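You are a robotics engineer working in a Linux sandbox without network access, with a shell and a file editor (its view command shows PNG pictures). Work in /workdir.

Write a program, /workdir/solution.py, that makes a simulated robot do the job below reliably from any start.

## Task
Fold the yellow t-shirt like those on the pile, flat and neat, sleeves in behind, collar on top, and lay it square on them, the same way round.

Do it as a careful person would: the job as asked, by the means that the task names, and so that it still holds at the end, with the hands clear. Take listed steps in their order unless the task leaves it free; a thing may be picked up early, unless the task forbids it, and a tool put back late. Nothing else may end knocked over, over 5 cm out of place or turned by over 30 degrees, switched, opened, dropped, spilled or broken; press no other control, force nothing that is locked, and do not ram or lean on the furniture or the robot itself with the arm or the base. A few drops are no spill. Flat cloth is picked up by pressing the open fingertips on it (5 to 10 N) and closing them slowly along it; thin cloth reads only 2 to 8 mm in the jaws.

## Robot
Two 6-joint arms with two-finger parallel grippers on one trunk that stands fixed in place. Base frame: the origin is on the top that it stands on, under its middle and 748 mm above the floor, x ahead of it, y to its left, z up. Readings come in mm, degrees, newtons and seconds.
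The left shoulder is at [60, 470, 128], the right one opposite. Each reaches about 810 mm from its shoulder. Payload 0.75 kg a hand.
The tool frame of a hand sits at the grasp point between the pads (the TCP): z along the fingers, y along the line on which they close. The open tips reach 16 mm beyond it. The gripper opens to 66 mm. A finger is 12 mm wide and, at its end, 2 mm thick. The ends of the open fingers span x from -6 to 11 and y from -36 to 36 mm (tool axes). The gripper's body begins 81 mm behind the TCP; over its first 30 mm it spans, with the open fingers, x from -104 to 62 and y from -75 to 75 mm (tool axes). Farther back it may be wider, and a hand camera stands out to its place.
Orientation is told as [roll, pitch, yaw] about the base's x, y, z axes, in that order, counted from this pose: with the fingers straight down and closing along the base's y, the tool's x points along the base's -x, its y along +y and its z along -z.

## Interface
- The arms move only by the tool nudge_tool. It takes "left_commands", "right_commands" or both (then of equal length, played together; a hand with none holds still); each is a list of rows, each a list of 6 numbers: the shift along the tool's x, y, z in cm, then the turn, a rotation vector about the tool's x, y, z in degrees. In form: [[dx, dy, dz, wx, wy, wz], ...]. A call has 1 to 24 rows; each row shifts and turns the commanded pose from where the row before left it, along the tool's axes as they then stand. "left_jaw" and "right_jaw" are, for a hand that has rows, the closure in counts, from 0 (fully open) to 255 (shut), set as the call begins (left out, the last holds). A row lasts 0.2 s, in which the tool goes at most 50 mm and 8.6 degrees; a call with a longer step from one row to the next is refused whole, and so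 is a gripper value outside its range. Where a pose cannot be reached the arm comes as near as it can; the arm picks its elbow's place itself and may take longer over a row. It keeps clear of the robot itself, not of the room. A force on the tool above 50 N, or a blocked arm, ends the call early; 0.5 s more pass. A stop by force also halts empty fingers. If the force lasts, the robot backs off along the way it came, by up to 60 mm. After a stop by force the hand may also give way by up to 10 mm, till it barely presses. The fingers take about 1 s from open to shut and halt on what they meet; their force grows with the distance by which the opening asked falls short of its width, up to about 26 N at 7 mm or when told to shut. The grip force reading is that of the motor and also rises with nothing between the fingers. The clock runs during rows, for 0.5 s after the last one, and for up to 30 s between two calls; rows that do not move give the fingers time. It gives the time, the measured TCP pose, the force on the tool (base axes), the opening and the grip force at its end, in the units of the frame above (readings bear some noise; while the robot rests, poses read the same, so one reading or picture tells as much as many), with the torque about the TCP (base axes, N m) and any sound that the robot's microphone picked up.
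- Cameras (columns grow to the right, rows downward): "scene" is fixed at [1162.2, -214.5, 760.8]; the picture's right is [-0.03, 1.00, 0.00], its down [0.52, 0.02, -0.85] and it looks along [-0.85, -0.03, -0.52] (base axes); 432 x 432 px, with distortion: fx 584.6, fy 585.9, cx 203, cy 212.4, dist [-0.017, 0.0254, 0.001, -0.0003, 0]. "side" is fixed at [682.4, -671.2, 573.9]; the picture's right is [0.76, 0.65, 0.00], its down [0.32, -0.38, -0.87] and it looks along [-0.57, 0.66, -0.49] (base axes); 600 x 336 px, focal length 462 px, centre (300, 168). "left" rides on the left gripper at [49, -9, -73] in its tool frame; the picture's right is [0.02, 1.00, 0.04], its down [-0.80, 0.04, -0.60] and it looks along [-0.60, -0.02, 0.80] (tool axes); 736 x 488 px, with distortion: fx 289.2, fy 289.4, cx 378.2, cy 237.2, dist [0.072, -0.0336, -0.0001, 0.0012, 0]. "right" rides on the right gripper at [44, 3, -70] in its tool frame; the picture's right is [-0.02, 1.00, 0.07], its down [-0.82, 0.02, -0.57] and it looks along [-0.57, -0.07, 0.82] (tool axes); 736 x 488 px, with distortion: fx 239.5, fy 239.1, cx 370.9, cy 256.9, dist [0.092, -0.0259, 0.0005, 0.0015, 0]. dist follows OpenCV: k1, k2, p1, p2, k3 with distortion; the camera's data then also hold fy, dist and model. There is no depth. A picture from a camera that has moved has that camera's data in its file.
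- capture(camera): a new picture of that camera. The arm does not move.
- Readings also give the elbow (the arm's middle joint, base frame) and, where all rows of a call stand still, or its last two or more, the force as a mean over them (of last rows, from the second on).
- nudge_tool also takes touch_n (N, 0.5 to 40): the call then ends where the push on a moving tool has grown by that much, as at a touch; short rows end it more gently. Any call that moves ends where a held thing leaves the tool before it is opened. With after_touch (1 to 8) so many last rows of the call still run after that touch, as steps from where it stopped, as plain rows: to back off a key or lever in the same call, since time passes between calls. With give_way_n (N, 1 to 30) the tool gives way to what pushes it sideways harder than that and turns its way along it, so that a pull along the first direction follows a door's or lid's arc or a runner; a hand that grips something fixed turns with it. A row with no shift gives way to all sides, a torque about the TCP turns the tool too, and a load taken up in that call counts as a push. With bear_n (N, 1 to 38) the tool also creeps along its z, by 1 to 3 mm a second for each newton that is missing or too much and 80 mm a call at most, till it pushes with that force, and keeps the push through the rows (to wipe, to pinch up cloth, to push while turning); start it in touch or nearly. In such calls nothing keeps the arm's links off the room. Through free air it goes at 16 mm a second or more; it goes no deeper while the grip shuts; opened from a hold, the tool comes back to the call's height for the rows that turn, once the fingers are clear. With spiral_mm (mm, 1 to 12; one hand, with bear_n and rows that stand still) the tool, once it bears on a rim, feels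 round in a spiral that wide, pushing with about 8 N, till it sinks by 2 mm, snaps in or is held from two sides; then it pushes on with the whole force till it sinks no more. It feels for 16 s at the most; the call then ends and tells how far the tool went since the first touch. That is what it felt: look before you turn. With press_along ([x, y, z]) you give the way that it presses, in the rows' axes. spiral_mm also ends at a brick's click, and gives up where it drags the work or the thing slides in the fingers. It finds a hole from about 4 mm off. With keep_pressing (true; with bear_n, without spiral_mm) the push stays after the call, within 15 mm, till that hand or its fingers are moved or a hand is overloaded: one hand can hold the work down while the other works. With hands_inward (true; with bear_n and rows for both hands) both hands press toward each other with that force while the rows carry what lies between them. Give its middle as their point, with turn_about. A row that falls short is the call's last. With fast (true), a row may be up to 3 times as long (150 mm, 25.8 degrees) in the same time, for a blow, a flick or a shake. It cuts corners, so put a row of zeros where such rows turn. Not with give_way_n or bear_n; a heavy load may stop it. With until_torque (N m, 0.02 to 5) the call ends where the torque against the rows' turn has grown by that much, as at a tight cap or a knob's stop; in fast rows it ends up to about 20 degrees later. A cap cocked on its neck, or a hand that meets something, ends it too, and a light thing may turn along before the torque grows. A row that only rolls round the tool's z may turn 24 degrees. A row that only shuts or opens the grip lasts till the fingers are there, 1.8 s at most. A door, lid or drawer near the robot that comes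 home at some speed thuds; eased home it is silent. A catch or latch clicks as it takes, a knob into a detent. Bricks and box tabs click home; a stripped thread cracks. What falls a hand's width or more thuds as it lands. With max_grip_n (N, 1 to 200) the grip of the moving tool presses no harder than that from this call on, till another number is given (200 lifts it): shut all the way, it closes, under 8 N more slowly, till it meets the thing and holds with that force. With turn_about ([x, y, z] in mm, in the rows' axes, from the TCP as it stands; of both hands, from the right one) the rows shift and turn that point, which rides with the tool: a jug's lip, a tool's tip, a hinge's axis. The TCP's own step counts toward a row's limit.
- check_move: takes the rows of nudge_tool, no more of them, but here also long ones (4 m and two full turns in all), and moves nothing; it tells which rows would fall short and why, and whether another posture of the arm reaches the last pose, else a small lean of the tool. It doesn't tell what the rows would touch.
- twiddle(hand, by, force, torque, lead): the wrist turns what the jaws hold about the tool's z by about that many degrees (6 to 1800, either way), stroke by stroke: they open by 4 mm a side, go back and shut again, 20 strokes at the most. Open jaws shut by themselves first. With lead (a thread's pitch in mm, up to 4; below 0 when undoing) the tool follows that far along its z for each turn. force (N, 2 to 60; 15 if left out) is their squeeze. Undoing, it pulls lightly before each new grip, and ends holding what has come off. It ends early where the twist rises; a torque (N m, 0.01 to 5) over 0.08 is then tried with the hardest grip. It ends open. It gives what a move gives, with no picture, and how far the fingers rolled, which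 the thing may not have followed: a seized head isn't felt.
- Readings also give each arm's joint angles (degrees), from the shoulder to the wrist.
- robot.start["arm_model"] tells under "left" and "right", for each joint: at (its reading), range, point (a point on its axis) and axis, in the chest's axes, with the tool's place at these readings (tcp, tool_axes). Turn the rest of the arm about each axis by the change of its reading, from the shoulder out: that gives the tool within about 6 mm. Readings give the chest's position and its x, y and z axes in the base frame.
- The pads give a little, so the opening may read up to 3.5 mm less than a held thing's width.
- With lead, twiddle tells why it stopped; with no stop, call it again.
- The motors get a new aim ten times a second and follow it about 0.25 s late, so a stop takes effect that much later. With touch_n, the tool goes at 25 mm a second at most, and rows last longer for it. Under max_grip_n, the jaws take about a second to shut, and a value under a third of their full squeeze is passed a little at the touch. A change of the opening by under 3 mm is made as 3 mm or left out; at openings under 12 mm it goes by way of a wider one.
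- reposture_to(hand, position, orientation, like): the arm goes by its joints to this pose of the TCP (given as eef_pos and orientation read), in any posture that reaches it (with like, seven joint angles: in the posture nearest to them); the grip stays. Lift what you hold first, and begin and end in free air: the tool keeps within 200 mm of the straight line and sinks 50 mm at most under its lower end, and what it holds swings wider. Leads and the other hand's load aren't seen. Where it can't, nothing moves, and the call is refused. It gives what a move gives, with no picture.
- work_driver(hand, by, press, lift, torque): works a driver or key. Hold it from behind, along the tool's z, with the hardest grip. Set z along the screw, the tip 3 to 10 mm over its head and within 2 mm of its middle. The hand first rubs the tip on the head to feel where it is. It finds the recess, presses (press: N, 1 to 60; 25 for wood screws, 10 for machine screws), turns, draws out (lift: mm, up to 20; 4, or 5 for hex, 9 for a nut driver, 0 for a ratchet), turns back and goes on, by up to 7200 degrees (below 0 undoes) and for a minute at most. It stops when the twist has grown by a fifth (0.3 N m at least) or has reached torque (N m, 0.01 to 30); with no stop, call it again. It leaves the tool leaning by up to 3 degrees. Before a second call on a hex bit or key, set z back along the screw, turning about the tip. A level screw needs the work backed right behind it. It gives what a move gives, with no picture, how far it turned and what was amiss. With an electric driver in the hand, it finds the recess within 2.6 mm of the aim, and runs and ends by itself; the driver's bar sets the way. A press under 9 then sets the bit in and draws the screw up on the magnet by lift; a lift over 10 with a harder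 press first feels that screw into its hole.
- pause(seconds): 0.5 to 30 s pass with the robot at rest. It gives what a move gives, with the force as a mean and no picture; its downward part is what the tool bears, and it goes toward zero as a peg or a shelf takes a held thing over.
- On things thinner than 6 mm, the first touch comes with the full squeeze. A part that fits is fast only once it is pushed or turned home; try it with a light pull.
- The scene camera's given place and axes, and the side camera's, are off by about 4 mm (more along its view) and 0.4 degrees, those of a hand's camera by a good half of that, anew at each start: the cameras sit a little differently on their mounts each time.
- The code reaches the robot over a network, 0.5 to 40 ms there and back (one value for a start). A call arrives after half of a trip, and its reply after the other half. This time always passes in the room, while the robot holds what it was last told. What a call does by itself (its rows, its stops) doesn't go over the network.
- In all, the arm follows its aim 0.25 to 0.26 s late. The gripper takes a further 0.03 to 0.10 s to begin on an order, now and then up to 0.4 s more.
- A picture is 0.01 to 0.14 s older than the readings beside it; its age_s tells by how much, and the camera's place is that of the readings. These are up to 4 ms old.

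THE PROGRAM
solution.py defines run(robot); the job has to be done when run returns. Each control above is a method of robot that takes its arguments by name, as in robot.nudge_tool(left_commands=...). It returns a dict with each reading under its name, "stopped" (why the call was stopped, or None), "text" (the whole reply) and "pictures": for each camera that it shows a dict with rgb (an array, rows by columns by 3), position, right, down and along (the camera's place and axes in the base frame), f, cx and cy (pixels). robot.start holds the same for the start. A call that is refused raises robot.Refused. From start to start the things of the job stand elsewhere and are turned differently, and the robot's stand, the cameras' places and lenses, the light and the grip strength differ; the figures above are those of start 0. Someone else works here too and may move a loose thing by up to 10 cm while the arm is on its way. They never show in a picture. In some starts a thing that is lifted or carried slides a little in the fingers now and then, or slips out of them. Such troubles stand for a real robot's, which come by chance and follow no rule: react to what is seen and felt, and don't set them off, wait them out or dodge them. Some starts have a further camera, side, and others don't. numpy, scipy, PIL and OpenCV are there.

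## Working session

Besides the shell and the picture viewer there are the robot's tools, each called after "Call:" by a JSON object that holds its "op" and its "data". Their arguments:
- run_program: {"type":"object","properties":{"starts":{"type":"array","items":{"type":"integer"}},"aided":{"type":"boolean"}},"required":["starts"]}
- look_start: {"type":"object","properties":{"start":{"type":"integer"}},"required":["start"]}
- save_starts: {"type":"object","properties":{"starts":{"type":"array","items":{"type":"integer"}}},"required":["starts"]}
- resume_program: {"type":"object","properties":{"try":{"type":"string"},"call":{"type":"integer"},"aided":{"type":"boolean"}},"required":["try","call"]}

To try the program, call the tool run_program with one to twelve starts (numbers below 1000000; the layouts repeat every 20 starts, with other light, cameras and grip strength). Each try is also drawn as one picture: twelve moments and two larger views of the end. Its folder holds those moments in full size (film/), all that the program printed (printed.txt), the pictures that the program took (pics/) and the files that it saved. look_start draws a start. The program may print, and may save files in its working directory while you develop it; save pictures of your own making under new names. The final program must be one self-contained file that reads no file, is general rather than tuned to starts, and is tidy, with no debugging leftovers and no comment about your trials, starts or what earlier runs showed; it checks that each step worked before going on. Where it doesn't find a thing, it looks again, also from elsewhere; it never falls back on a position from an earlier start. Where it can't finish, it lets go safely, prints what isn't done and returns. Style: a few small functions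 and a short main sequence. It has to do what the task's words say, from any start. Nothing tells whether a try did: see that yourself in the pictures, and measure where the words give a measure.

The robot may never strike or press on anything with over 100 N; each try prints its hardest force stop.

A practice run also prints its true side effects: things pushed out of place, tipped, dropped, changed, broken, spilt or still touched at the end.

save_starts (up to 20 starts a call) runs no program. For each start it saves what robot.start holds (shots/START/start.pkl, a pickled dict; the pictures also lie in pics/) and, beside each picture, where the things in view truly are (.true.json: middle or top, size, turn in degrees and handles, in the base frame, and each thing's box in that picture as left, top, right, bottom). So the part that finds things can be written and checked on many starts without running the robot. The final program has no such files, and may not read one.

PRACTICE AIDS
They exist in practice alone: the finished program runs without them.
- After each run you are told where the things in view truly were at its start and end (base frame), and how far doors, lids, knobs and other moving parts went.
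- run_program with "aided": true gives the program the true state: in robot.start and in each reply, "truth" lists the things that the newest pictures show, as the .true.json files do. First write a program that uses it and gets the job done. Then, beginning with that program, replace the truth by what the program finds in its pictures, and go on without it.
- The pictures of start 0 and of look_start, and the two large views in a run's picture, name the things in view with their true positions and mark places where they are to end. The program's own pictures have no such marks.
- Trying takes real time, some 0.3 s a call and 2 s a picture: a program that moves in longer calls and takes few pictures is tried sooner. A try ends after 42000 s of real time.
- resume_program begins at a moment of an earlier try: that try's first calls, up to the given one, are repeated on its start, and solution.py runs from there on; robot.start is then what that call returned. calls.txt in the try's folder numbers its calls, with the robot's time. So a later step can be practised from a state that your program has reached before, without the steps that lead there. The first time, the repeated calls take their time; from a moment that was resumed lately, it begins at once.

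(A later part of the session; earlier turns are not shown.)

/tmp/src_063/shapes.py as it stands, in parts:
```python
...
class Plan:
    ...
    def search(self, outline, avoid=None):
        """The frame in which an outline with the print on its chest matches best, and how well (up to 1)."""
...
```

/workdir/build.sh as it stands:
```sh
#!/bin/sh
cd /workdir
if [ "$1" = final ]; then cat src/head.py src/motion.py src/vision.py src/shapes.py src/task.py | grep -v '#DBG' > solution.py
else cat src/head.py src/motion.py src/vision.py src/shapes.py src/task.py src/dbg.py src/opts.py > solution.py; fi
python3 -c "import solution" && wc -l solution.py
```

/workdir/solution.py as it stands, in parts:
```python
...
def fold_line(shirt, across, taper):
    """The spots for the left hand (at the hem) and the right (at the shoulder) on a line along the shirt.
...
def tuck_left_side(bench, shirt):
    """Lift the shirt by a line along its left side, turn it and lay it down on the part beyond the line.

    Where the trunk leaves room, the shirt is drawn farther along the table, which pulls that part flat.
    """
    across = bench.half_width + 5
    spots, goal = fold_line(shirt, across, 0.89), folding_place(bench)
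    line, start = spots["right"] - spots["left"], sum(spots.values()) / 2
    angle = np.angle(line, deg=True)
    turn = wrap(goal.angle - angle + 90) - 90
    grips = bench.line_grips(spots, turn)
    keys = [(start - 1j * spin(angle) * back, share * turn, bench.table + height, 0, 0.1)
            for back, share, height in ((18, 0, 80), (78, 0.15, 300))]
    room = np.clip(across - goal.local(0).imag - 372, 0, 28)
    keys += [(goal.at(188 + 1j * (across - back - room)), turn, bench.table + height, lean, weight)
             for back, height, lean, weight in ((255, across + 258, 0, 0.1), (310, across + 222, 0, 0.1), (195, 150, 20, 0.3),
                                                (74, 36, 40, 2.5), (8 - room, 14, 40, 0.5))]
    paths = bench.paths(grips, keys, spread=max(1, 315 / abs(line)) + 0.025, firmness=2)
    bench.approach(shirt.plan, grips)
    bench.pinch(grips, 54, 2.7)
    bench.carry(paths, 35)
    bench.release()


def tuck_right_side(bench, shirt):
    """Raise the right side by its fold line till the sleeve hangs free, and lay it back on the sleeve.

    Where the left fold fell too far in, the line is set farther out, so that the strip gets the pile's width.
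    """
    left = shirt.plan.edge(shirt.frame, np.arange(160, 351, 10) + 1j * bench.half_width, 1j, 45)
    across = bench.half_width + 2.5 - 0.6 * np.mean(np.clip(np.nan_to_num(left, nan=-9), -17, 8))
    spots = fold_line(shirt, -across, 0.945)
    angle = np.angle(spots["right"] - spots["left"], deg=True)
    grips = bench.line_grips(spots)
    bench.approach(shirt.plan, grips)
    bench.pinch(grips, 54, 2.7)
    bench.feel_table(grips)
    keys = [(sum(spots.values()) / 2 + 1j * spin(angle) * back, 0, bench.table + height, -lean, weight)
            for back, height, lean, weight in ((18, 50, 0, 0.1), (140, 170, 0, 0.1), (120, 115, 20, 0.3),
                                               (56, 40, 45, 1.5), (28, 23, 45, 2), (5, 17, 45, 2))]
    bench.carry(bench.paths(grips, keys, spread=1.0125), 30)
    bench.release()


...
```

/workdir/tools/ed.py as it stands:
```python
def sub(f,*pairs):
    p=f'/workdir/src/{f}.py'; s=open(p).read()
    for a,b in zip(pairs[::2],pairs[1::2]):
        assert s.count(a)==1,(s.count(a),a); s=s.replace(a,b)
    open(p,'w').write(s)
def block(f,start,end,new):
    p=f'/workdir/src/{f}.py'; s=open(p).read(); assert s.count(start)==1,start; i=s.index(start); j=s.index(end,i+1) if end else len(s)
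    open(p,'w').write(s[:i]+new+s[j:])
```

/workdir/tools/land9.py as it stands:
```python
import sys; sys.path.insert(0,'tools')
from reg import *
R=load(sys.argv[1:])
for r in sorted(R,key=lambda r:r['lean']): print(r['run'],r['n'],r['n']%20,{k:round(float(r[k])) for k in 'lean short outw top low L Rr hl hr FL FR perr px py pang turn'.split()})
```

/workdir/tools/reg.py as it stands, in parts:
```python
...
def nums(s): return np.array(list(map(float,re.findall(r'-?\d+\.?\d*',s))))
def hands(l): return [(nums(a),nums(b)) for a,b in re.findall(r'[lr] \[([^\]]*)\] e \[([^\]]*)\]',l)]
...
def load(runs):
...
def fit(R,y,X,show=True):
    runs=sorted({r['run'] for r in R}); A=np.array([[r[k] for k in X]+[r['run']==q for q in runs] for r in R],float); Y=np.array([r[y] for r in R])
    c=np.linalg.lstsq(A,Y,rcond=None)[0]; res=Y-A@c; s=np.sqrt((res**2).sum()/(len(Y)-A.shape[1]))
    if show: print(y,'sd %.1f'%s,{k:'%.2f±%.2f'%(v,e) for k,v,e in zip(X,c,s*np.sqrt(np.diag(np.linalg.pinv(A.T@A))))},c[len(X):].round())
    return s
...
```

```bash
cd /workdir && cat > tools/hem3.py <<'EOF'
import sys; sys.path[:0]=['tools','.']
from reg import *
rows=[]
for run in sys.argv[1:]:
  for d in sorted(glob.glob(f'runs/{run}_*')):
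    try:
        L=open(d+'/log.txt').read().split('\n'); n=int(d.split('start')[1])
        i0=min(i for i,l in enumerate(L) if l.startswith('place')); it=min(i for i in range(i0,len(L)) if L[i].startswith('   T'))
        (l,el),(r,er)=hands(L[it-1]); c=nums(L[it])[:15].reshape(5,3); q=c[:,0]+1j*c[:,1]; lz=l[2]+el[2]-c[1,2]; l,r=complex(*(l+el)[:2]),complex(*(r+er)[:2]); u=(r-l)/abs(r-l)
        g=lambda k:next((x for x in L[i0:it] if x.startswith(k)),k+' 0')
        ws=[re.findall(r'w (\S+)',x)[0] for x in L[i0:it] if re.search(r'^\S+ \S+ l .*?w \d\.\d',x)]
        f=lambda q:'(%4d,%4d)'%(q.real,q.imag)
        rows.append((n%20,run,n,'hem',f((q[0]-l)/u),'far',f((q[1]-l)/u),'slv',f((q[3]-r)/u),'z%3d'%lz,'room%3d'%nums(g('room'))[0],'w',ws[0],ws[-1],nums(g('left leans'))[:-1].reshape(-1,3)[-3:].astype(int).tolist(),'line',nums([x for x in L if x.startswith('line')][0])[:2].astype(int),'tilt',nums(g('close'))[4]))
    except Exception as e: pass
for r in sorted(rows,key=lambda r:r[:3]): print('%2d'%r[0],*r[1:])
EOF
python3 tools/hem3.py 055 059 060 062
```

```text
 1 055 1221 hem ( -13, -18) far ( -28,-190) slv ( -42,-119) z  8 room  0 w 4.8 2.9 [[0, -15, -22], [0, -7, -22], [7, 7, -15]] line [28 75] tilt -30.0
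 1 059 1441 hem (  -8, -27) far ( -20,-198) slv ( -38,-110) z  2 room  0 w 5.4 2.8 [[0, -22, -15], [0, -15, -22], [0, 0, -7]] line [28 76] tilt -30.0
 1 062 1501 hem ( -12, -15) far ( -31,-190) slv ( -39,-114) z 13 room 28 w 5.5 2.9 [[0, -15, -22], [0, 0, -22], [-7, 0, 15]] line [28 75] tilt -30.0
 2 055 1102 hem ( -17, -51) far ( -34,-210) slv ( -46,-119) z 11 room  0 w 6.2 2.8 [[0, -22, -22], [0, -22, -22], [0, -7, -15]] line [27 68] tilt -30.0
 3 060 1463 hem ( -28, -32) far ( -29,-208) slv ( -45,-121) z  2 room  0 w 5.3 4.8 [[0, 22, -22], [0, 22, -30], [0, 15, -30]] line [33 74] tilt 22.5
 4 055 1304 hem ( -18, -48) far ( -18,-205) slv ( -46,-107) z -2 room  0 w 3.8 3.4 [[0, -15, -30], [0, -15, -30], [0, -7, -15]] line [28 73] tilt -22.5
 5 055 1305 hem ( -27, -17) far ( -28,-196) slv ( -50,-121) z -4 room  0 w 3.6 3.2 [[0, 22, -22], [0, 22, -30], [0, 15, -15]] line [31 72] tilt 22.5
 5 059 1445 hem ( -26, -16) far ( -22,-211) slv ( -50,-114) z  5 room  0 w 3.3 3.0 [[0, 15, -22], [0, 22, -22], [0, 22, 0]] line [30 74] tilt 15.0
 5 060 1305 hem ( -23, -30) far ( -22,-203) slv ( -46,-119) z -2 room  0 w 6.5 4.0 [[0, 15, -22], [0, 15, -30], [0, 15, -15]] line [31 72] tilt 15.0
 5 060 1445 hem ( -25, -21) far ( -25,-210) slv ( -45,-120) z  5 room  0 w 6.5 3.1 [[0, 22, -22], [0, 22, -22], [7, 30, -7]] line [30 75] tilt 22.5
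 5 060 1465 hem ( -24, -40) far ( -29,-193) slv ( -44,-121) z  7 room  0 w 4.9 3.4 [[0, 22, -22], [0, 22, -30], [0, 15, -15]] line [29 74] tilt 22.5
 5 060 1485 hem ( -26, -31) far ( -28,-209) slv ( -42,-117) z  2 room  0 w 6.7 3.3 [[0, 15, -22], [0, 15, -30], [0, 15, -15]] line [30 75] tilt 15.0
 5 062 1505 hem ( -24, -37) far ( -30,-193) slv ( -43,-123) z  5 room 28 w 4.4 4.1 [[0, 22, -22], [0, 22, -30], [0, 15, -15]] line [31 73] tilt 22.5
 6 059 1446 hem ( -31, -20) far ( -27,-199) slv ( -54,-114) z  4 room  0 w 6.7 3.4 [[0, 15, -15], [0, 22, -15], [0, 15, 7]] line [29 72] tilt 15.0
 6 062 1446 hem ( -31, -22) far ( -28,-204) slv ( -55,-111) z  0 room 28 w 3.4 3.2 [[0, 15, -15], [0, 15, -15], [0, 15, 7]] line [29 73] tilt 15.0
 6 062 1506 hem ( -33, -19) far ( -28,-199) slv ( -55,-106) z  8 room 22 w 5.2 3.1 [[0, 15, -15], [0, 15, -7], [0, 15, 15]] line [31 73] tilt 15.0
 8 059 1428 hem ( -21, -20) far ( -46,-187) slv ( -56, -97) z 14 room  0 w 7.1 2.7 [[0, -15, -15], [0, -7, -7], [-7, 0, 15]] line [38 68] tilt -30.0
 8 062 1428 hem ( -24, -51) far ( -38,-196) slv ( -37,-111) z  6 room 28 w 6.3 2.9 [[0, -15, -30], [7, -7, -30], [7, 7, -7]] line [38 67] tilt -30.0
 9 062 1509 hem ( -31, -19) far ( -37,-189) slv ( -52,-100) z  8 room 28 w 4.2 3.6 [[0, 7, -15], [0, 15, -15], [0, 15, 7]] line [28 74] tilt 7.5
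10 055 1110 hem ( -25, -43) far ( -42,-176) slv ( -40,-110) z  1 room  0 w 5.0 3.2 [[0, -7, -15], [0, 7, -15], [0, 7, 7]] line [42 69] tilt -7.5
10 062 1510 hem ( -32, -40) far ( -36,-182) slv ( -47,-103) z -3 room 28 w 7.1 3.7 [[0, 0, -22], [0, 7, -15], [0, 7, 7]] line [49 72] tilt 0.0
12 055 1312 hem ( -23, -37) far ( -28,-189) slv ( -51,-118) z  8 room  0 w 6.5 3.8 [[0, 22, -22], [0, 22, -30], [0, 7, -30]] line [29 73] tilt 22.5
12 060 1472 hem ( -23, -35) far ( -31,-192) slv ( -37,-110) z  8 room  0 w 4.8 4.5 [[0, 15, -22], [0, 15, -37], [0, 7, -37]] line [28 73] tilt 15.0
13 055 1213 hem ( -10, -40) far ( -25,-190) slv ( -47,-121) z 12 room  0 w 4.6 2.9 [[0, -22, -30], [0, -22, -30], [0, -15, -22]] line [32 72] tilt -22.5
15 062 1415 hem ( -22, -22) far ( -33,-197) slv ( -46,-115) z 10 room 28 w 4.0 3.5 [[0, -22, -22], [0, -15, -22], [0, 0, -7]] line [27 75] tilt -30.0
16 055 1216 hem ( -21, -32) far ( -23,-206) slv ( -47,-119) z  8 room  0 w 3.2 3.2 [[0, -22, 0], [0, -15, -7], [-7, -7, 7]] line [28 72] tilt -30.0
16 062 1436 hem ( -17, -51) far ( -17,-209) slv ( -45,-122) z -3 room 28 w 3.7 3.7 [[0, -15, -22], [0, -7, -22], [0, 7, -7]] line [29 73] tilt -15.0
17 055 1317 hem ( -17, -29) far ( -45,-178) slv ( -45,-108) z  0 room  0 w 3.9 3.6 [[0, -22, 7], [0, 0, 7], [0, 7, 22]] line [28 72] tilt -22.5
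17 059 1457 hem ( -16, -24) far ( -33,-194) slv ( -47,-108) z -4 room  0 w 6.2 3.5 [[0, -7, 0], [0, 7, 0], [0, 0, 30]] line [28 74] tilt -15.0
17 062 1457 hem ( -21, -27) far ( -27,-194) slv ( -46,-114) z  2 room 28 w 3.2 3.0 [[0, -15, 0], [0, 7, 0], [0, 0, 30]] line [28 74] tilt -15.0
18 059 1438 hem ( -20, -27) far ( -29,-187) slv ( -45,-106) z 15 room  0 w 2.9 2.9 [[0, -22, -30], [0, -22, -30], [0, -7, -22]] line [43 70] tilt -30.0
19 055 1219 hem ( -21, -50) far ( -41,-195) slv ( -49,-117) z  5 room  0 w 3.7 3.5 [[0, 0, -22], [0, 0, -37], [0, 0, -37]] line [33 68] tilt 0.0
19 059 1419 hem ( -20, -49) far ( -36,-196) slv ( -66, -86) z  5 room  0 w 4.6 4.3 [[0, 0, -22], [0, 0, -37], [0, 0, -37]] line [34 70] tilt 0.0
19 059 1459 hem ( -21, -50) far ( -40,-195) slv ( -48,-108) z  3 room  0 w 3.7 3.7 [[0, 0, -22], [0, 0, -37], [0, 0, -37]] line [33 69] tilt 0.0
19 060 1219 hem ( -21, -50) far ( -42,-196) slv ( -41,-124) z  3 room  0 w 3.7 3.5 [[0, 0, -22], [0, 0, -37], [0, 0, -37]] line [33 69] tilt 0.0
19 060 1459 hem ( -21, -50) far ( -40,-196) slv ( -44,-114) z  5 room  0 w 5.6 3.7 [[0, 0, -22], [0, 0, -37], [0, 0, -37]] line [33 69] tilt 0.0
19 060 1479 hem ( -19, -49) far ( -42,-194) slv ( -49,-115) z  6 room  0 w 6.0 3.6 [[0, 0, -22], [0, 0, -37], [0, 0, -37]] line [32 71] tilt 0.0
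19 060 1499 hem ( -22, -46) far ( -32,-195) slv ( -43,-115) z  2 room  0 w 3.0 3.0 [[0, 7, -22], [0, 7, -37], [0, 7, -37]] line [35 70] tilt 7.5
```

```bash
cd /workdir && grep -n "def dbg_edges" -A14 src/dbg.py; cat > tools/hem4.py <<'EOF'
import sys; sys.path[:0]=['tools','.']
from reg import *
for runs in sys.argv[1:]:
  rows=[]
  for d in [d for run in runs.split(',') for d in sorted(glob.glob(f'runs/{run}_*'))]:
    try:
        L=open(d+'/log.txt').read().split('\n')
        e1=nums([x for x in L if x.startswith('edges 1')][-1]); e2=nums([x for x in L if x.startswith('edges 2')][-1])
        rows.append(np.r_[e1[3:6]-e1[2],e2[3:6]-e2[2],e2[6:9]+e2[2],e2[3:6]+e2[6:9]].reshape(12))
    except Exception as e: pass
  rows=np.array(rows); print(runs,len(rows),'left1, left2, right2, width2 (from print)\n',rows.mean(0).round(1),'\n',rows.std(0).round(1))
EOF
python3 tools/hem4.py 055,059,060 062
for r in 056,057,061 063,064; do python3 tools/final.py $r | python3 -c "
import sys,re,numpy as np
R=np.array([list(map(float,re.findall(r'[-+]?\d+\.?\d*',l)))[:13] for l in sys.stdin if 'size' in l]); np.set_printoptions(suppress=True,linewidth=200); print(len(R),R.mean(0).round(2)[1:],R.std(0).round(1)[1:])"; done
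```

```text
32:def dbg_edges(plan,frame,stage):
33-    P=np.dot([1,1j],combinations(np.arange(222,340,2),np.arange(-68,69,2))); c=np.average(P,weights=(plan.cloth(frame.at(P))<0)+1e-9); A=np.array([25,190,345])
34-    dbg('edges',stage,c,*([82+plan.edge(frame,A+82j*s,1j*s,45) for s in (1,-1)][:stage]))
35-def dbg_snap(bench):
36-    r=bench.robot.capture(camera='scene')
37-    if 'side' in bench.robot.start['pictures']: bench.robot.capture(camera='side')
38-    for t in r.get('truth',[]):
39-        if t['name'].startswith('yellow'): dbg('   T',{k:t[k] for k in('own_corners','neck','top_z')})
40-def dbg_truth(bench):
41-    p=bench.pile
42-    T=bench.robot.capture(camera='left').get('truth',[]) if 'truth' in bench.robot.start else []
43-    P=sorted([t for t in T if t['name'].startswith('folded')],key=lambda t:-t['centre'][2]); F=Frame(complex(*P[0]['centre'][:2]),P[0]['yaw']+90) if P else Frame(p.at(303),p.angle)
44-    for t in T:
45-        if t['name'].startswith('yellow'): dbg('END',{k:[F.local(complex(*c[:2])) for c in np.reshape(t[k],(-1,3))] for k in('centre','corners','own_corners','neck')},round(t['top_z']-bench.table-62),t['lies_open'],'pile',F.local(p.at(303)),round(t['centre'][2]-P[0]['centre'][2]-10) if P else 0)
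46-def dbg_end(bench):
055,059,060 28 left1, left2, right2, width2 (from print)
 [ 71.7  75.   81.   78.6  77.4  80.6  71.1  71.3  75.5 149.8 148.7 156.1] 
 [6.9 3.7 5.6 5.5 4.4 5.  6.9 4.9 4.5 7.2 5.2 6.2]
062 10 left1, left2, right2, width2 (from print)
 [ 70.6  76.1  83.9  81.1  78.6  82.6  70.2  72.6  77.8 151.3 151.2 160.4] 
 [5.5 3.2 5.4 3.2 4.2 4.6 6.9 5.2 4.4 7.3 6.6 6.6]
35 [179.57 201.4    9.14  12.69  10.03   2.77   4.49   4.66 167.46 169.93 147.37   0.83] [10.4  7.6  9.4  6.7  5.1  7.1  6.6  8.1 16.   8.5  9.5  0. ]
24 [178.38 200.42   7.5   11.54   8.29   3.25   3.04   4.5  168.31 169.02 148.9    0.83] [ 8.7  3.8  8.5  4.3  5.6  5.7  7.5  6.9 10.9  8.  15.6  0. ]
```

```bash
cd /workdir && python3 - <<'EOF'
exec(open('tools/ed.py').read())
sub('task','fold_line(shirt, across, 0.89)','fold_line(shirt, across, 0.83)','fold_line(shirt, -across, 0.945)','fold_line(shirt, -across, 0.93)')
EOF
./build.sh; grep -n "fold_line(shirt" solution.py
```

```text
1110 solution.py
805:def fold_line(shirt, across, taper):
884:    spots, goal = fold_line(shirt, across, 0.83), folding_place(bench)
910:    spots = fold_line(shirt, -across, 0.93)
```

Call:
{"op": "run_program", "data": {"starts": [1506,1526,1525,1445,1518,1501,1415,1509,1457,1533,1519,1530], "aided": true}}

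```text
start 1506: the program ran to its end; ended at 302 s after 136 calls; force stops 0; side effects: none; picture: runs/065_start1506/film.png
truly, at the start (base frame, mm): yellow t-shirt middle [303.0, -195.0, -1.0], its own corners (two of the hem, then the upper outer ends) [[90.0, -56.0, -1.0], [106.0, -356.0, -1.0], [416.0, -420.0, 0.0], [391.0, 40.0, 0.0]], the middle of its top edge [483.0, -186.0, -1.0], 100% lying open; folded yellow t-shirt middle [245.0, 167.0, 48.0], turned 73.0 degrees; folded yellow t-shirt middle [246.0, 164.0, 27.0], turned 74.0 degrees; folded yellow t-shirt middle [253.0, 168.0, 7.0], turned 71.0 degrees
truly, at the end (base frame, mm): yellow t-shirt middle [247.0, 163.0, 74.0], its own corners (two of the hem, then the upper outer ends) [[202.0, 185.0, 60.0], [189.0, 221.0, 66.0], [193.0, 143.0, 80.0], [212.0, 202.0, 73.0]], the middle of its top edge [150.0, 181.0, 67.0], 27% lying open; folded yellow t-shirt middle [246.0, 167.0, 48.0], turned 73.0 degrees; folded yellow t-shirt middle [246.0, 164.0, 27.0], turned 74.0 degrees; folded yellow t-shirt middle [253.0, 168.0, 7.0], turned 71.0 degrees

start 1526: the program ran to its end; ended at 303 s after 135 calls; force stops 0; side effects: none; picture: runs/065_start1526/film.png
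truly, at the start (base frame, mm): yellow t-shirt middle [303.0, -195.0, -1.0], its own corners (two of the hem, then the upper outer ends) [[90.0, -56.0, -1.0], [106.0, -356.0, -1.0], [416.0, -420.0, 0.0], [391.0, 40.0, 0.0]], the middle of its top edge [483.0, -186.0, -1.0], 100% lying open; folded yellow t-shirt middle [245.0, 167.0, 48.0], turned 73.0 degrees; folded yellow t-shirt middle [246.0, 164.0, 27.0], turned 74.0 degrees; folded yellow t-shirt middle [253.0, 168.0, 7.0], turned 71.0 degrees
truly, at the end (base frame, mm): yellow t-shirt middle [255.0, 165.0, 70.0], its own corners (two of the hem, then the upper outer ends) [[184.0, 189.0, 64.0], [209.0, 238.0, 64.0], [187.0, 147.0, 80.0], [224.0, 214.0, 68.0]], the middle of its top edge [157.0, 178.0, 64.0], 28% lying open; folded yellow t-shirt middle [245.0, 167.0, 48.0], turned 73.0 degrees; folded yellow t-shirt middle [246.0, 164.0, 27.0], turned 74.0 degrees; folded yellow t-shirt middle [253.0, 168.0, 7.0], turned 71.0 degrees

start 1525: the program ran to its end; ended at 287 s after 123 calls; force stops 0; side effects: none; picture: runs/065_start1525/film.png
truly, at the start (base frame, mm): yellow t-shirt middle [420.0, -193.0, -3.0], its own corners (two of the hem, then the upper outer ends) [[228.0, -34.0, -4.0], [209.0, -333.0, -4.0], [435.0, -291.0, 16.0], [540.0, 23.0, -4.0]], the middle of its top edge [599.0, -213.0, -4.0], 98% lying open; folded yellow t-shirt middle [498.0, 201.0, 45.0], turned 91.0 degrees; folded yellow t-shirt middle [497.0, 193.0, 24.0], turned 92.0 degrees; folded yellow t-shirt middle [502.0, 200.0, 4.0], turned 89.0 degrees; price stand middle [112.0, 328.0, 50.0], turned 26.0 degrees
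truly, at the end (base frame, mm): yellow t-shirt middle [506.0, 203.0, 69.0], its own corners (two of the hem, then the upper outer ends) [[411.0, 158.0, 61.0], [412.0, 225.0, 67.0], [477.0, 183.0, 72.0], [496.0, 170.0, 73.0]], the middle of its top edge [415.0, 181.0, 75.0], 24% lying open; price stand middle [112.0, 328.0, 50.0], turned 26.0 degrees; folded yellow t-shirt middle [498.0, 201.0, 45.0], turned 91.0 degrees; folded yellow t-shirt middle [497.0, 193.0, 24.0], turned 92.0 degrees; folded yellow t-shirt middle [502.0, 200.0, 4.0], turned 89.0 degrees

start 1445: the program ran to its end; ended at 294 s after 131 calls; force stops 0; side effects: none; picture: runs/065_start1445/film.png
truly, at the start (base frame, mm): yellow t-shirt middle [419.0, -193.0, -3.0], its own corners (two of the hem, then the upper outer ends) [[228.0, -34.0, -4.0], [209.0, -333.0, -4.0], [435.0, -291.0, 16.0], [540.0, 23.0, -4.0]], the middle of its top edge [599.0, -213.0, -4.0], 98% lying open; folded yellow t-shirt middle [498.0, 200.0, 45.0], turned 91.0 degrees; folded yellow t-shirt middle [497.0, 192.0, 24.0], turned 92.0 degrees; folded yellow t-shirt middle [502.0, 200.0, 4.0], turned 89.0 degrees; price stand middle [112.0, 328.0, 50.0], turned 26.0 degrees
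truly, at the end (base frame, mm): yellow t-shirt middle [506.0, 201.0, 68.0], its own corners (two of the hem, then the upper outer ends) [[423.0, 162.0, 58.0], [415.0, 234.0, 59.0], [462.0, 160.0, 78.0], [481.0, 248.0, 66.0]], the middle of its top edge [413.0, 197.0, 56.0], 25% lying open; price stand middle [112.0, 328.0, 50.0], turned 26.0 degrees; folded yellow t-shirt middle [498.0, 200.0, 45.0], turned 91.0 degrees; folded yellow t-shirt middle [497.0, 192.0, 24.0], turned 92.0 degrees; folded yellow t-shirt middle [502.0, 200.0, 4.0], turned 89.0 degrees

start 1518: the program ran to its end; ended at 318 s after 145 calls; force stops 0; side effects: none; picture: runs/065_start1518/film.png
truly, at the start (base frame, mm): yellow t-shirt middle [342.0, -121.0, -7.0], its own corners (two of the hem, then the upper outer ends) [[90.0, -127.0, -8.0], [281.0, -360.0, -8.0], [567.0, -223.0, -8.0], [298.0, -45.0, 7.0]], the middle of its top edge [474.0, 2.0, -8.0], 96% lying open; folded yellow t-shirt middle [162.0, 217.0, 41.0], turned 132.0 degrees; folded yellow t-shirt middle [166.0, 212.0, 21.0], turned 133.0 degrees; folded yellow t-shirt middle [165.0, 221.0, 0.0], turned 131.0 degrees
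truly, at the end (base frame, mm): yellow t-shirt middle [161.0, 232.0, 65.0], its own corners (two of the hem, then the upper outer ends) [[105.0, 162.0, 55.0], [79.0, 218.0, 56.0], [154.0, 184.0, 66.0], [118.0, 230.0, 57.0]], the middle of its top edge [106.0, 147.0, 55.0], 26% lying open; folded yellow t-shirt middle [153.0, 226.0, 41.0], turned 138.0 degrees; folded yellow t-shirt middle [158.0, 220.0, 21.0], turned 139.0 degrees; folded yellow t-shirt middle [157.0, 228.0, 0.0], turned 137.0 degrees

start 1501: the program ran to its end; ended at 307 s after 138 calls; force stops 0; side effects: none; picture: runs/065_start1501/film.png
truly, at the start (base frame, mm): yellow t-shirt middle [353.0, -143.0, -6.0], its own corners (two of the hem, then the upper outer ends) [[99.0, -159.0, -7.0], [292.0, -390.0, -6.0], [578.0, -255.0, -5.0], [282.0, 98.0, -5.0]], the middle of its top edge [491.0, -27.0, -7.0], 100% lying open; folded yellow t-shirt middle [168.0, 196.0, 42.0], turned 132.0 degrees; folded yellow t-shirt middle [171.0, 190.0, 22.0], turned 133.0 degrees; folded yellow t-shirt middle [170.0, 200.0, 1.0], turned 131.0 degrees
truly, at the end (base frame, mm): yellow t-shirt middle [170.0, 201.0, 66.0], its own corners (two of the hem, then the upper outer ends) [[140.0, 147.0, 63.0], [96.0, 188.0, 54.0], [163.0, 142.0, 73.0], [109.0, 181.0, 67.0]], the middle of its top edge [99.0, 134.0, 54.0], 29% lying open; folded yellow t-shirt middle [168.0, 196.0, 42.0], turned 132.0 degrees; folded yellow t-shirt middle [171.0, 190.0, 22.0], turned 133.0 degrees; folded yellow t-shirt middle [170.0, 200.0, 1.0], turned 131.0 degrees

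start 1415: the program ran to its end; ended at 300 s after 139 calls; force stops 0; side effects: none; picture: runs/065_start1415/film.png
truly, at the start (base frame, mm): yellow t-shirt middle [334.0, -138.0, -6.0], its own corners (two of the hem, then the upper outer ends) [[92.0, -151.0, -8.0], [278.0, -386.0, -7.0], [356.0, -171.0, 6.0], [285.0, 101.0, -7.0]], the middle of its top edge [487.0, -35.0, -8.0], 92% lying open; folded yellow t-shirt middle [140.0, 198.0, 41.0], turned 131.0 degrees; folded yellow t-shirt middle [145.0, 192.0, 21.0], turned 133.0 degrees; folded yellow t-shirt middle [143.0, 201.0, 1.0], turned 130.0 degrees
truly, at the end (base frame, mm): yellow t-shirt middle [147.0, 207.0, 66.0], its own corners (two of the hem, then the upper outer ends) [[89.0, 151.0, 63.0], [82.0, 154.0, 63.0], [147.0, 150.0, 71.0], [77.0, 216.0, 63.0]], the middle of its top edge [69.0, 151.0, 58.0], 26% lying open; folded yellow t-shirt middle [140.0, 198.0, 41.0], turned 131.0 degrees; folded yellow t-shirt middle [145.0, 192.0, 21.0], turned 133.0 degrees; folded yellow t-shirt middle [143.0, 201.0, 1.0], turned 130.0 degrees

start 1509: the program ran to its end; ended at 289 s after 134 calls; force stops 0; side effects: none; picture: runs/065_start1509/film.png
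truly, at the start (base frame, mm): yellow t-shirt middle [267.0, -215.0, -6.0], its own corners (two of the hem, then the upper outer ends) [[81.0, -43.0, -6.0], [47.0, -342.0, -5.0], [343.0, -456.0, -5.0], [394.0, 2.0, -5.0]], the middle of its top edge [447.0, -236.0, -6.0], 100% lying open; folded yellow t-shirt middle [347.0, 152.0, 43.0], turned 84.0 degrees; folded yellow t-shirt middle [345.0, 146.0, 22.0], turned 86.0 degrees; folded yellow t-shirt middle [351.0, 153.0, 2.0], turned 83.0 degrees
truly, at the end (base frame, mm): yellow t-shirt middle [349.0, 151.0, 67.0], its own corners (two of the hem, then the upper outer ends) [[272.0, 127.0, 62.0], [270.0, 187.0, 59.0], [296.0, 129.0, 79.0], [285.0, 172.0, 61.0]], the middle of its top edge [258.0, 160.0, 55.0], 26% lying open; folded yellow t-shirt middle [347.0, 152.0, 43.0], turned 84.0 degrees; folded yellow t-shirt middle [345.0, 146.0, 22.0], turned 86.0 degrees; folded yellow t-shirt middle [351.0, 153.0, 2.0], turned 83.0 degrees

start 1457: the program ran to its end; ended at 301 s after 134 calls; force stops 0; side effects: none; picture: runs/065_start1457/film.png
truly, at the start (base frame, mm): yellow t-shirt middle [290.0, -190.0, -2.0], its own corners (two of the hem, then the upper outer ends) [[80.0, -48.0, -3.0], [92.0, -349.0, -2.0], [401.0, -416.0, -2.0], [382.0, 44.0, -2.0]], the middle of its top edge [470.0, -183.0, -3.0], 100% lying open; folded yellow t-shirt middle [212.0, 150.0, 46.0], turned 119.0 degrees; folded yellow t-shirt middle [215.0, 146.0, 25.0], turned 120.0 degrees; folded yellow t-shirt middle [217.0, 152.0, 5.0], turned 117.0 degrees
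truly, at the end (base frame, mm): yellow t-shirt middle [220.0, 158.0, 71.0], its own corners (two of the hem, then the upper outer ends) [[154.0, 108.0, 65.0], [154.0, 114.0, 66.0], [212.0, 115.0, 81.0], [154.0, 181.0, 69.0]], the middle of its top edge [136.0, 113.0, 67.0], 26% lying open; folded yellow t-shirt middle [212.0, 150.0, 46.0], turned 119.0 degrees; folded yellow t-shirt middle [215.0, 146.0, 25.0], turned 120.0 degrees; folded yellow t-shirt middle [217.0, 152.0, 5.0], turned 117.0 degrees

start 1533: the program ran to its end; ended at 335 s after 147 calls; force stops 0; side effects: none; picture: runs/065_start1533/film.png
truly, at the start (base frame, mm): yellow t-shirt middle [338.0, -126.0, -6.0], its own corners (two of the hem, then the upper outer ends) [[83.0, -143.0, -6.0], [271.0, -233.0, 1.0], [558.0, -250.0, -7.0], [272.0, 112.0, -6.0]], the middle of its top edge [477.0, -20.0, -7.0], 96% lying open; folded yellow t-shirt middle [100.0, 198.0, 42.0], turned 108.0 degrees; folded yellow t-shirt middle [103.0, 195.0, 21.0], turned 109.0 degrees; folded yellow t-shirt middle [106.0, 203.0, 1.0], turned 107.0 degrees
truly, at the end (base frame, mm): yellow t-shirt middle [113.0, 215.0, 66.0], its own corners (two of the hem, then the upper outer ends) [[32.0, 193.0, 58.0], [21.0, 229.0, 55.0], [81.0, 176.0, 71.0], [94.0, 263.0, 67.0]], the middle of its top edge [16.0, 183.0, 54.0], 26% lying open; folded yellow t-shirt middle [100.0, 198.0, 42.0], turned 108.0 degrees; folded yellow t-shirt middle [103.0, 195.0, 21.0], turned 109.0 degrees; folded yellow t-shirt middle [106.0, 203.0, 1.0], turned 107.0 degrees
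Setback: the end of a fold line was not seen

start 1519: the program ran to its end; ended at 289 s after 130 calls; force stops 0; side effects: none; picture: runs/065_start1519/film.png
truly, at the start (base frame, mm): yellow t-shirt middle [439.0, -103.0, 2.0], its own corners (two of the hem, then the upper outer ends) [[241.0, 56.0, 1.0], [232.0, -245.0, 1.0], [520.0, -334.0, 3.0], [552.0, 122.0, 2.0]], the middle of its top edge [617.0, -113.0, 1.0], 100% lying open; folded yellow t-shirt middle [427.0, 272.0, 50.0], turned 81.0 degrees; folded yellow t-shirt middle [425.0, 267.0, 30.0], turned 82.0 degrees; folded yellow t-shirt middle [432.0, 273.0, 9.0], turned 80.0 degrees; price stand middle [197.0, 441.0, 55.0], turned 92.0 degrees
truly, at the end (base frame, mm): yellow t-shirt middle [439.0, 272.0, 74.0], its own corners (two of the hem, then the upper outer ends) [[355.0, 250.0, 66.0], [369.0, 321.0, 75.0], [403.0, 272.0, 79.0], [424.0, 237.0, 86.0]], the middle of its top edge [339.0, 275.0, 62.0], 27% lying open; price stand middle [197.0, 441.0, 55.0], turned 92.0 degrees; folded yellow t-shirt middle [427.0, 272.0, 50.0], turned 81.0 degrees; folded yellow t-shirt middle [425.0, 267.0, 30.0], turned 82.0 degrees; folded yellow t-shirt middle [432.0, 273.0, 9.0], turned 80.0 degrees

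start 1530: the program ran to its end; ended at 328 s after 147 calls; force stops 0; side effects: none; picture: runs/065_start1530/film.png
truly, at the start (base frame, mm): yellow t-shirt middle [246.0, -187.0, -5.0], its own corners (two of the hem, then the upper outer ends) [[123.0, -175.0, 16.0], [41.0, -335.0, -5.0], [348.0, -411.0, -7.0], [339.0, 48.0, -6.0]], the middle of its top edge [424.0, -180.0, -7.0], 97% lying open; folded yellow t-shirt middle [263.0, 188.0, 42.0], turned 58.0 degrees; folded yellow t-shirt middle [265.0, 183.0, 22.0], turned 59.0 degrees; folded yellow t-shirt middle [273.0, 183.0, 1.0], turned 56.0 degrees
truly, at the end (base frame, mm): yellow t-shirt middle [257.0, 194.0, 66.0], its own corners (two of the hem, then the upper outer ends) [[192.0, 202.0, 56.0], [203.0, 262.0, 56.0], [183.0, 210.0, 61.0], [237.0, 251.0, 68.0]], the middle of its top edge [188.0, 252.0, 53.0], 27% lying open; folded yellow t-shirt middle [263.0, 188.0, 42.0], turned 58.0 degrees; folded yellow t-shirt middle [265.0, 183.0, 22.0], turned 59.0 degrees; folded yellow t-shirt middle [273.0, 183.0, 1.0], turned 56.0 degrees
```

```bash
cd /workdir && python3 tools/final.py 065; python3 tools/hem2.py 065; python3 tools/hem3.py 065 | cut -c1-100; python3 tools/hem4.py 065;  python3 tools/land9.py 065 | tr -d "'"
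```

```text
1415 size 168 x 193 vs pile +0 x +6 edges c +0 f +6 l -6 r +6 widths [165.5 160.  136.5] fill 0.86 
1445 size 165 x 199 vs pile -4 x +9 edges c +4 f +4 l -2 r -2 widths [162.  162.  147.5] fill 0.87 
1457 size 170 x 199 vs pile -2 x +11 edges c +3 f +8 l -2 r +0 widths [168.5 162.5 149.5] fill 0.87 
1501 size 191 x 204 vs pile +17 x +13 edges c +8 f +4 l +9 r +7 widths [188. 178. 145.] fill 0.84 
1506 size 180 x 205 vs pile +8 x +17 edges c +12 f +5 l +11 r -3 widths [177. 174. 158.] fill 0.83 
1509 size 187 x 196 vs pile +16 x +4 edges c +5 f -1 l +12 r +4 widths [183.5 173.5 155. ] fill 0.84 
1518 size 269 x 269 vs pile +0 x +0 edges c +0 f +0 l +0 r +0 widths [251.  131.5 270. ] fill 0.68 
1519 size 174 x 205 vs pile +4 x +17 edges c +9 f +8 l +4 r +0 widths [162.5 166.  146. ] fill 0.83 
1525 size 175 x 195 vs pile +8 x +9 edges c +5 f +3 l +8 r +0 widths [170.  158.5 131.5] fill 0.82 
1526 size 185 x 206 vs pile +12 x +18 edges c +10 f +8 l +8 r +3 widths [176.5 177.  148.5] fill 0.81 
1530 size 182 x 191 vs pile +12 x +2 edges c +13 f -10 l +0 r +12 widths [178. 164. 152.] fill 0.85 
1533 size 173 x 199 vs pile +1 x +10 edges c -1 f +11 l -8 r +9 widths [155.5 169.  154.5] fill 0.85 Setback: the end of a fold line was not seen
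 1 065 1501 table   32  -21 d  53 w 151 | hang ( -26,  21) ( -21, -31) d  52 neck (  11,  -1) z  40  18 | laid   12  -46 d  58
 5 065 1445 table   25  -12 d  37 w 151 | hang ( -10,  40) (  -4, -20) d  60 neck (  30,  15) z  19  23 | laid   31  -44 d  76
 5 065 1525 table  -11  -15 d   4 w 133 | hang ( -12,  34) (   0, -15) d  49 neck (  47,   6) z   5  29 | laid   33  -31 d  65
 6 065 1506 table    1  -26 d  27 w 140 | hang ( -35,  -9) (  -9, -39) d  30 neck (  45,   5) z  47  22 | laid  -10  -41 d  31
 6 065 1526 table   18  -42 d  61 w 157 | hang ( -22,   3) ( -17, -34) d  38 neck (  13,  11) z  31  29 | laid   -9  -61 d  51
 9 065 1509 table   13   -8 d  22 w 138 | hang ( -12,  26) (  -3, -19) d  45 neck (  22,  -5) z  27  31 | laid   23  -36 d  59
10 065 1530 table   46    1 d  44 w 151 | hang ( -13,  12) (   7, -28) d  40 neck (  21, -17) z  19  27 | laid   15  -41 d  56
13 065 1533 table  -26  -53 d  27 w 129 | hang ( -18, -13) ( -16, -34) d  20 neck (  27,  -2) z  23  27 | laid  -23  -60 d  37
15 065 1415 table   -3  -18 d  14 w 140 | hang (  -4,   9) ( -13,   7) d   2 neck (  10,   2) z  36  27 | laid   -5  -13 d   7
17 065 1457 table   24   -1 d  25 w 138 | hang ( -23,  16) ( -13,   7) d   9 neck (  54,  10) z  36  25 | laid    5   -4 d   9
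18 065 1518 table  -13  -25 d  11 w 138 | hang (   7,   0) ( -26, -24) d  24 neck (  68,  23) z  14  17 | laid    0  -54 d  54
19 065 1519 table   11  -13 d  25 w 148 | hang ( -17,  33) ( -10, -46) d  79 neck (  47, -19) z  19  19 | laid   21  -54 d  75
 1 065 1501 hem ( -13, -11) far ( -39,-179) slv ( -39,-118) z 14 room 28 w 5.5 2.9 [[0, -22, -15], [
 5 065 1445 hem ( -28, -22) far ( -32,-196) slv ( -49,-117) z  5 room 28 w 3.8 3.6 [[0, 22, -22], [0
 5 065 1525 hem ( -26, -36) far ( -33,-194) slv ( -43,-122) z  7 room 28 w 5.0 4.5 [[0, 22, -22], [0
 6 065 1506 hem ( -18, -35) far ( -43,-184) slv ( -59, -92) z  6 room 28 w 3.2 3.1 [[0, -15, -15], [
 6 065 1526 hem ( -25, -28) far ( -29,-203) slv ( -51,-115) z  2 room 28 w 3.1 2.8 [[0, -15, -15], [
 9 065 1509 hem ( -21, -19) far ( -46,-177) slv ( -42,-104) z 14 room 28 w 6.6 3.6 [[0, -15, -15], [
10 065 1530 hem ( -23, -23) far ( -49,-151) slv ( -42,-112) z  8 room 28 w 6.5 3.4 [[0, -15, -15], [
13 065 1533 hem (   4, -63) far (  22,-183) slv ( -37,-120) z 10 room 28 w 6.0 2.1 [[0, -30, -30], [
15 065 1415 hem ( -16, -39) far ( -35,-188) slv ( -33,-117) z 13 room 28 w 3.8 3.4 [[0, -22, -22], [
17 065 1457 hem ( -18, -30) far ( -40,-180) slv ( -39,-107) z -4 room 28 w 3.8 3.5 [[0, -15, 0], [0,
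18 065 1518 hem ( -19, -42) far ( -32,-190) slv ( -66, -57) z 18 room  0 w 3.2 2.8 [[0, -22, -30], [
19 065 1519 hem ( -22, -51) far ( -39,-197) slv ( -46,-118) z  8 room  0 w 5.1 4.8 [[0, 0, -22], [0,
065 11 left1, left2, right2, width2 (from print)
 [ 64.   70.6  79.8  65.9  71.   77.9  76.2  77.1  81.5 142.1 148.2 159.4] 
 [ 8.1  4.8  5.7 13.4  7.   7.1  8.9  4.5  4.8  8.1  5.9  7.8]
065 1445 5 {lean: -60, short: 0, outw: 6, top: -4, low: 0, L: 79, Rr: 86, hl: 37, hr: -35, FL: 82, FR: 85, perr: -6, px: 495, py: 206, pang: 181, turn: -67}
065 1525 5 {lean: -60, short: 0, outw: 6, top: 8, low: -6, L: 84, Rr: 73, hl: 41, hr: -25, FL: 90, FR: 85, perr: -5, px: 495, py: 206, pang: 181, turn: -65}
065 1519 19 {lean: -45, short: 0, outw: 18, top: 10, low: -4, L: 85, Rr: 76, hl: 33, hr: -39, FL: 88, FR: 84, perr: -4, px: 426, py: 276, pang: 171, turn: -90}
065 1518 18 {lean: -30, short: 0, outw: 0, top: 12, low: 4, L: 91, Rr: 66, hl: 7, hr: -50, FL: 82, FR: 96, perr: 13, px: 164, py: 219, pang: 222, turn: -31}
065 1501 1 {lean: -15, short: 0, outw: 0, top: 1, low: -6, L: 94, Rr: 92, hl: 18, hr: -42, FL: 95, FR: 90, perr: -4, px: 165, py: 199, pang: 222, turn: -19}
065 1415 15 {lean: -8, short: 0, outw: 0, top: -10, low: -3, L: 74, Rr: 95, hl: 2, hr: -5, FL: 80, FR: 93, perr: 1, px: 140, py: 196, pang: 221, turn: -34}
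065 1530 10 {lean: 0, short: 0, outw: 0, top: -12, low: 3, L: 78, Rr: 103, hl: 26, hr: -31, FL: 84, FR: 96, perr: 3, px: 259, py: 187, pang: 147, turn: -87}
065 1457 17 {lean: 22, short: 0, outw: 0, top: -4, low: -10, L: 78, Rr: 87, hl: 9, hr: 3, FL: 84, FR: 86, perr: -5, px: 208, py: 153, pang: 208, turn: -24}
065 1506 6 {lean: 45, short: 0, outw: 0, top: 8, low: 4, L: 95, Rr: 78, hl: -4, hr: -35, FL: 93, FR: 84, perr: -4, px: 247, py: 171, pang: 162, turn: -76}
065 1509 9 {lean: 45, short: 0, outw: 0, top: 2, low: -2, L: 97, Rr: 92, hl: 33, hr: -27, FL: 94, FR: 89, perr: -1, px: 340, py: 154, pang: 174, turn: -61}
065 1526 6 {lean: 45, short: 0, outw: 0, top: 6, low: 3, L: 95, Rr: 83, hl: -3, hr: -57, FL: 96, FR: 88, perr: -3, px: 248, py: 169, pang: 162, turn: -81}
065 1533 13 {lean: 45, short: 0, outw: 0, top: -14, low: 2, L: 79, Rr: 91, hl: -16, hr: -54, FL: 77, FR: 94, perr: -2, px: 100, py: 200, pang: 198, turn: -63}
```

View /workdir/view/b.png

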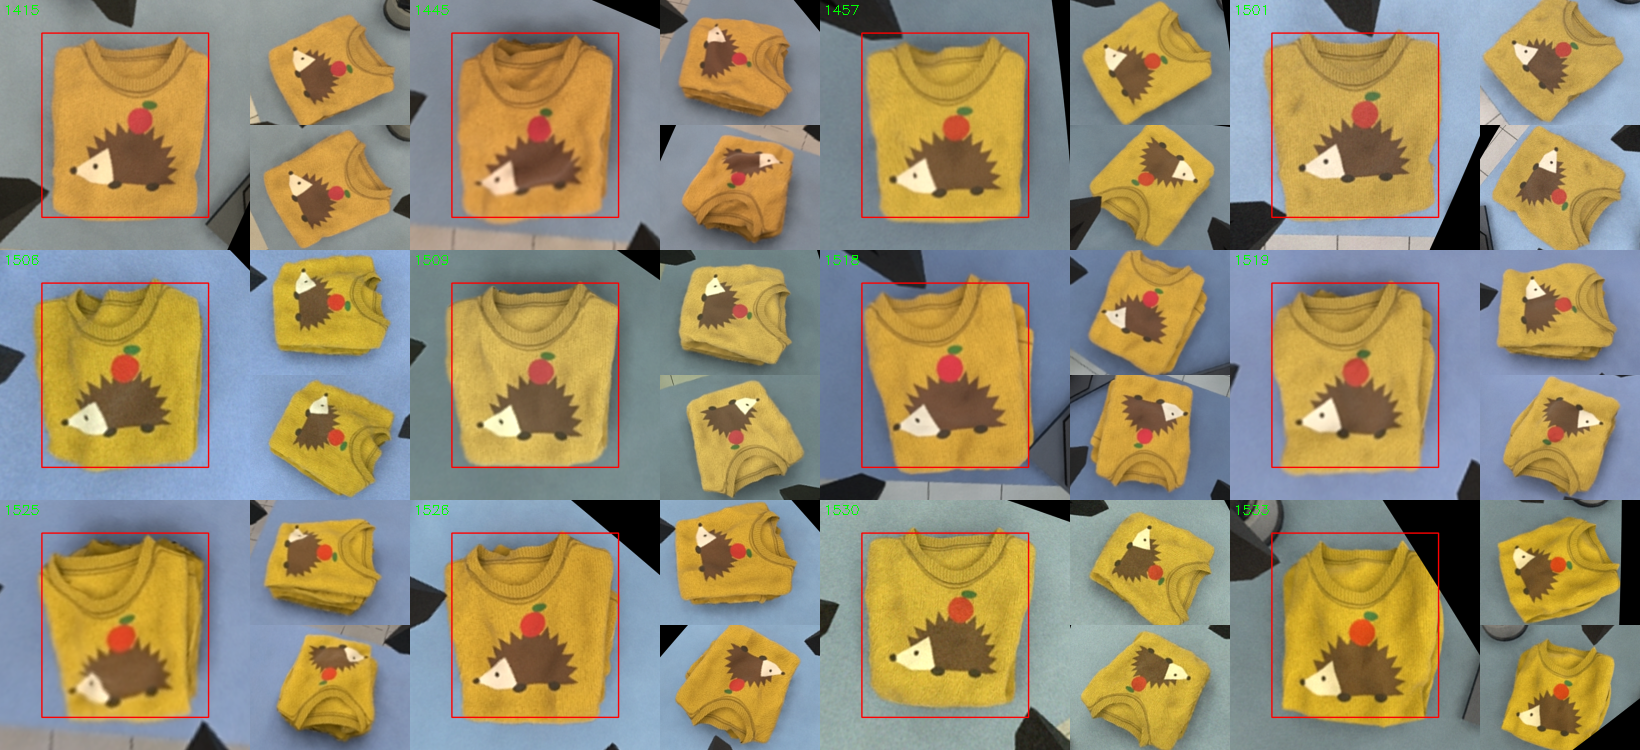

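```bash
cd /workdir && grep -l "^miss " runs/0[456]*/log.txt | cut -c6-8 | uniq -c; cat > tools/div.py <<'EOF'
import sys; sys.path.insert(0,'tools')
from reg import *
R=[r for r in load(sys.argv[1:]) if abs(r['top'])<40 and abs(r['hem'])<50]; print(len(R))
for r in R:
    L=open(glob.glob(f"runs/{r['run']}_start{r['n']}/log.txt")[0]).read().split('\n')
    r['miss']=nums([x for x in L if x.startswith('miss ')][-1])[0]; sh=nums([x for x in L if x.startswith('shirt')][-1]); m=complex(*sh[:2])+200*np.exp(1j*np.radians(sh[2])); r['sx'],r['sy'],r['sa']=m.real,m.imag,sh[2]
    r['div']=r['top']-r['hem']; r['top0']=r['top']-r['perr']; r['hem0']=r['hem']-r['perr']; r['open']=r['hl']-r['hr']
feats='dalong pdu dz du dw lean short outw prnt up lo turn px py pang gap sang miss sx sy sa pwl pwr hemw midw'.split()
for y in 'div top0 hem0 open'.split():
    X=[]; s=fit(R,y,X,False); print('--',y,'mean %.1f sd %.1f'%(np.mean([r[y] for r in R]),s))
    while True:
        t,k=min((fit(R,y,X+[k],False),k) for k in feats if k not in X)
        if t>s*0.965: break
        s=t; X.append(k); print('   +',k,round(s,1))
    fit(R,y,X)
for l in range(20):
    v=[r for r in R if r['n']%20==l]
    if v: print(l,len(v),*['%s %d'%(k,np.mean([r[k] for r in v])) for k in 'div top0 hem0 open turn lean miss dalong'.split()])
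EOF
grep -n "^landing" -A22 runs/065_start1518/log.txt | cut -c1-170 | tail -17
```

```text
     10 055
      8 059
     10 060
     10 062
     12 065
113-close look 0.06 {left:[(234,-121) -8.8 37.5] right:[(310,-132) -188.8 37.5]}
114-[648] t231.5 l [ 234 -121  -13] e [ 0 -8 14] 3 Fz 9.4 w 62.4 | r [ 310 -132   -9] e [1 0 9] 0 Fz 10.3 w 63.2 | 
115-[659] t232.2 l [ 234 -121  -16] e [ 1 -8 16] 3 Fz 14.5 w 62.4 | r [ 310 -132  -10] e [ 1  0 10] 0 Fz 12.9 w 63.2 | 
116-miss 6.0
117-[672] t233.3 l [ 235 -117   35] e [ -2   0 -19] 1 Fz -1.1 w 62.4 | r [ 309 -136   35] e [ -3  -4 -11] 1 Fz -2.7 w 63.0 | 
118-[674] t235.6 l [ 235 -117   35] e [ -2   0 -19] 1 Fz -2.3 w 62.4 | r [ 309 -136   35] e [ -3  -4 -10] 1 Fz -2.5 w 63.0 | 
119-[686] t237.1 l [ 235 -117  -13] e [ 1 -7 13] 2 Fz 12.0 w 62.4 | r [ 309 -136   -9] e [2 0 9] 1 Fz 10.9 w 63.0 | 
120-[819] t244.2 l [ 235 -117  -13] e [ 3 -8 13] 3 Fz 9.7 w 7.4 | r [ 309 -136   -9] e [2 1 9] 1 Fz 12.8 w 7.0 | 
121-[904] t249.6 l [188   4 265] e [  0  -4 -10] 2 Fz 0.1 w 6.8 | r [265 -29 265] e [ -6   1 -10] 1 Fz 1.2 w 6.8 | 
122-[945] t252.3 l [ 67 180 240] e [-4 -1 -4] 2 Fz 0.3 w 6.8 | r [125 122 240] e [-9 -1  2] 1 Fz 0.8 w 6.8 | 
123-   T {own_corners:[[91.0 146.0 60.0] [97.0 187.0 63.0] [98.0 117.0 149.0] [78.0 173.0 130.0]] neck:[64.0 86.0 98.0] top_z:262.0}
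124-[1005] t255.6 l [182 286  76] e [ 0 -4 -3] 2 Fz 3.9 w 6.6 | r [241 227  76] e [-5 -2 -2] 1 Fz 2.3 w 6.8 | 
125-   T {own_corners:[[116.0 161.0 58.0] [98.0 220.0 63.0] [166.0 180.0 68.0] [135.0 227.0 57.0]] neck:[118.0 149.0 63.0] top_z:93.0}
126-[1034] t257.0 l [182 286  79] e [ 2 -2 -1] 3 Fz 11.1 w 35.8 | r [241 227 104] e [  1  -3 -17] 2 Fz -1.2 w 37.6 | 
127-retreat left 55.0 [[ 0.   0.   3.5  8.1 11.9 15.1] [ 0.   3.4  7.2 11.3 14.6 17.2]]
128-retreat right 55.0 [[1.3 0.  0.  0.  0.  0. ] [1.2 0.  0.  0.  0.  0. ]]
129-[1050] t257.9 l [158 293  93] e [  7  -2 -10] 2 Fz -2.2 w 37.6 | r [253 206 129] e [  4  -3 -24] 2 Fz -1.2 w 37.6 |  left hand out of reach, approached as far as the 
```

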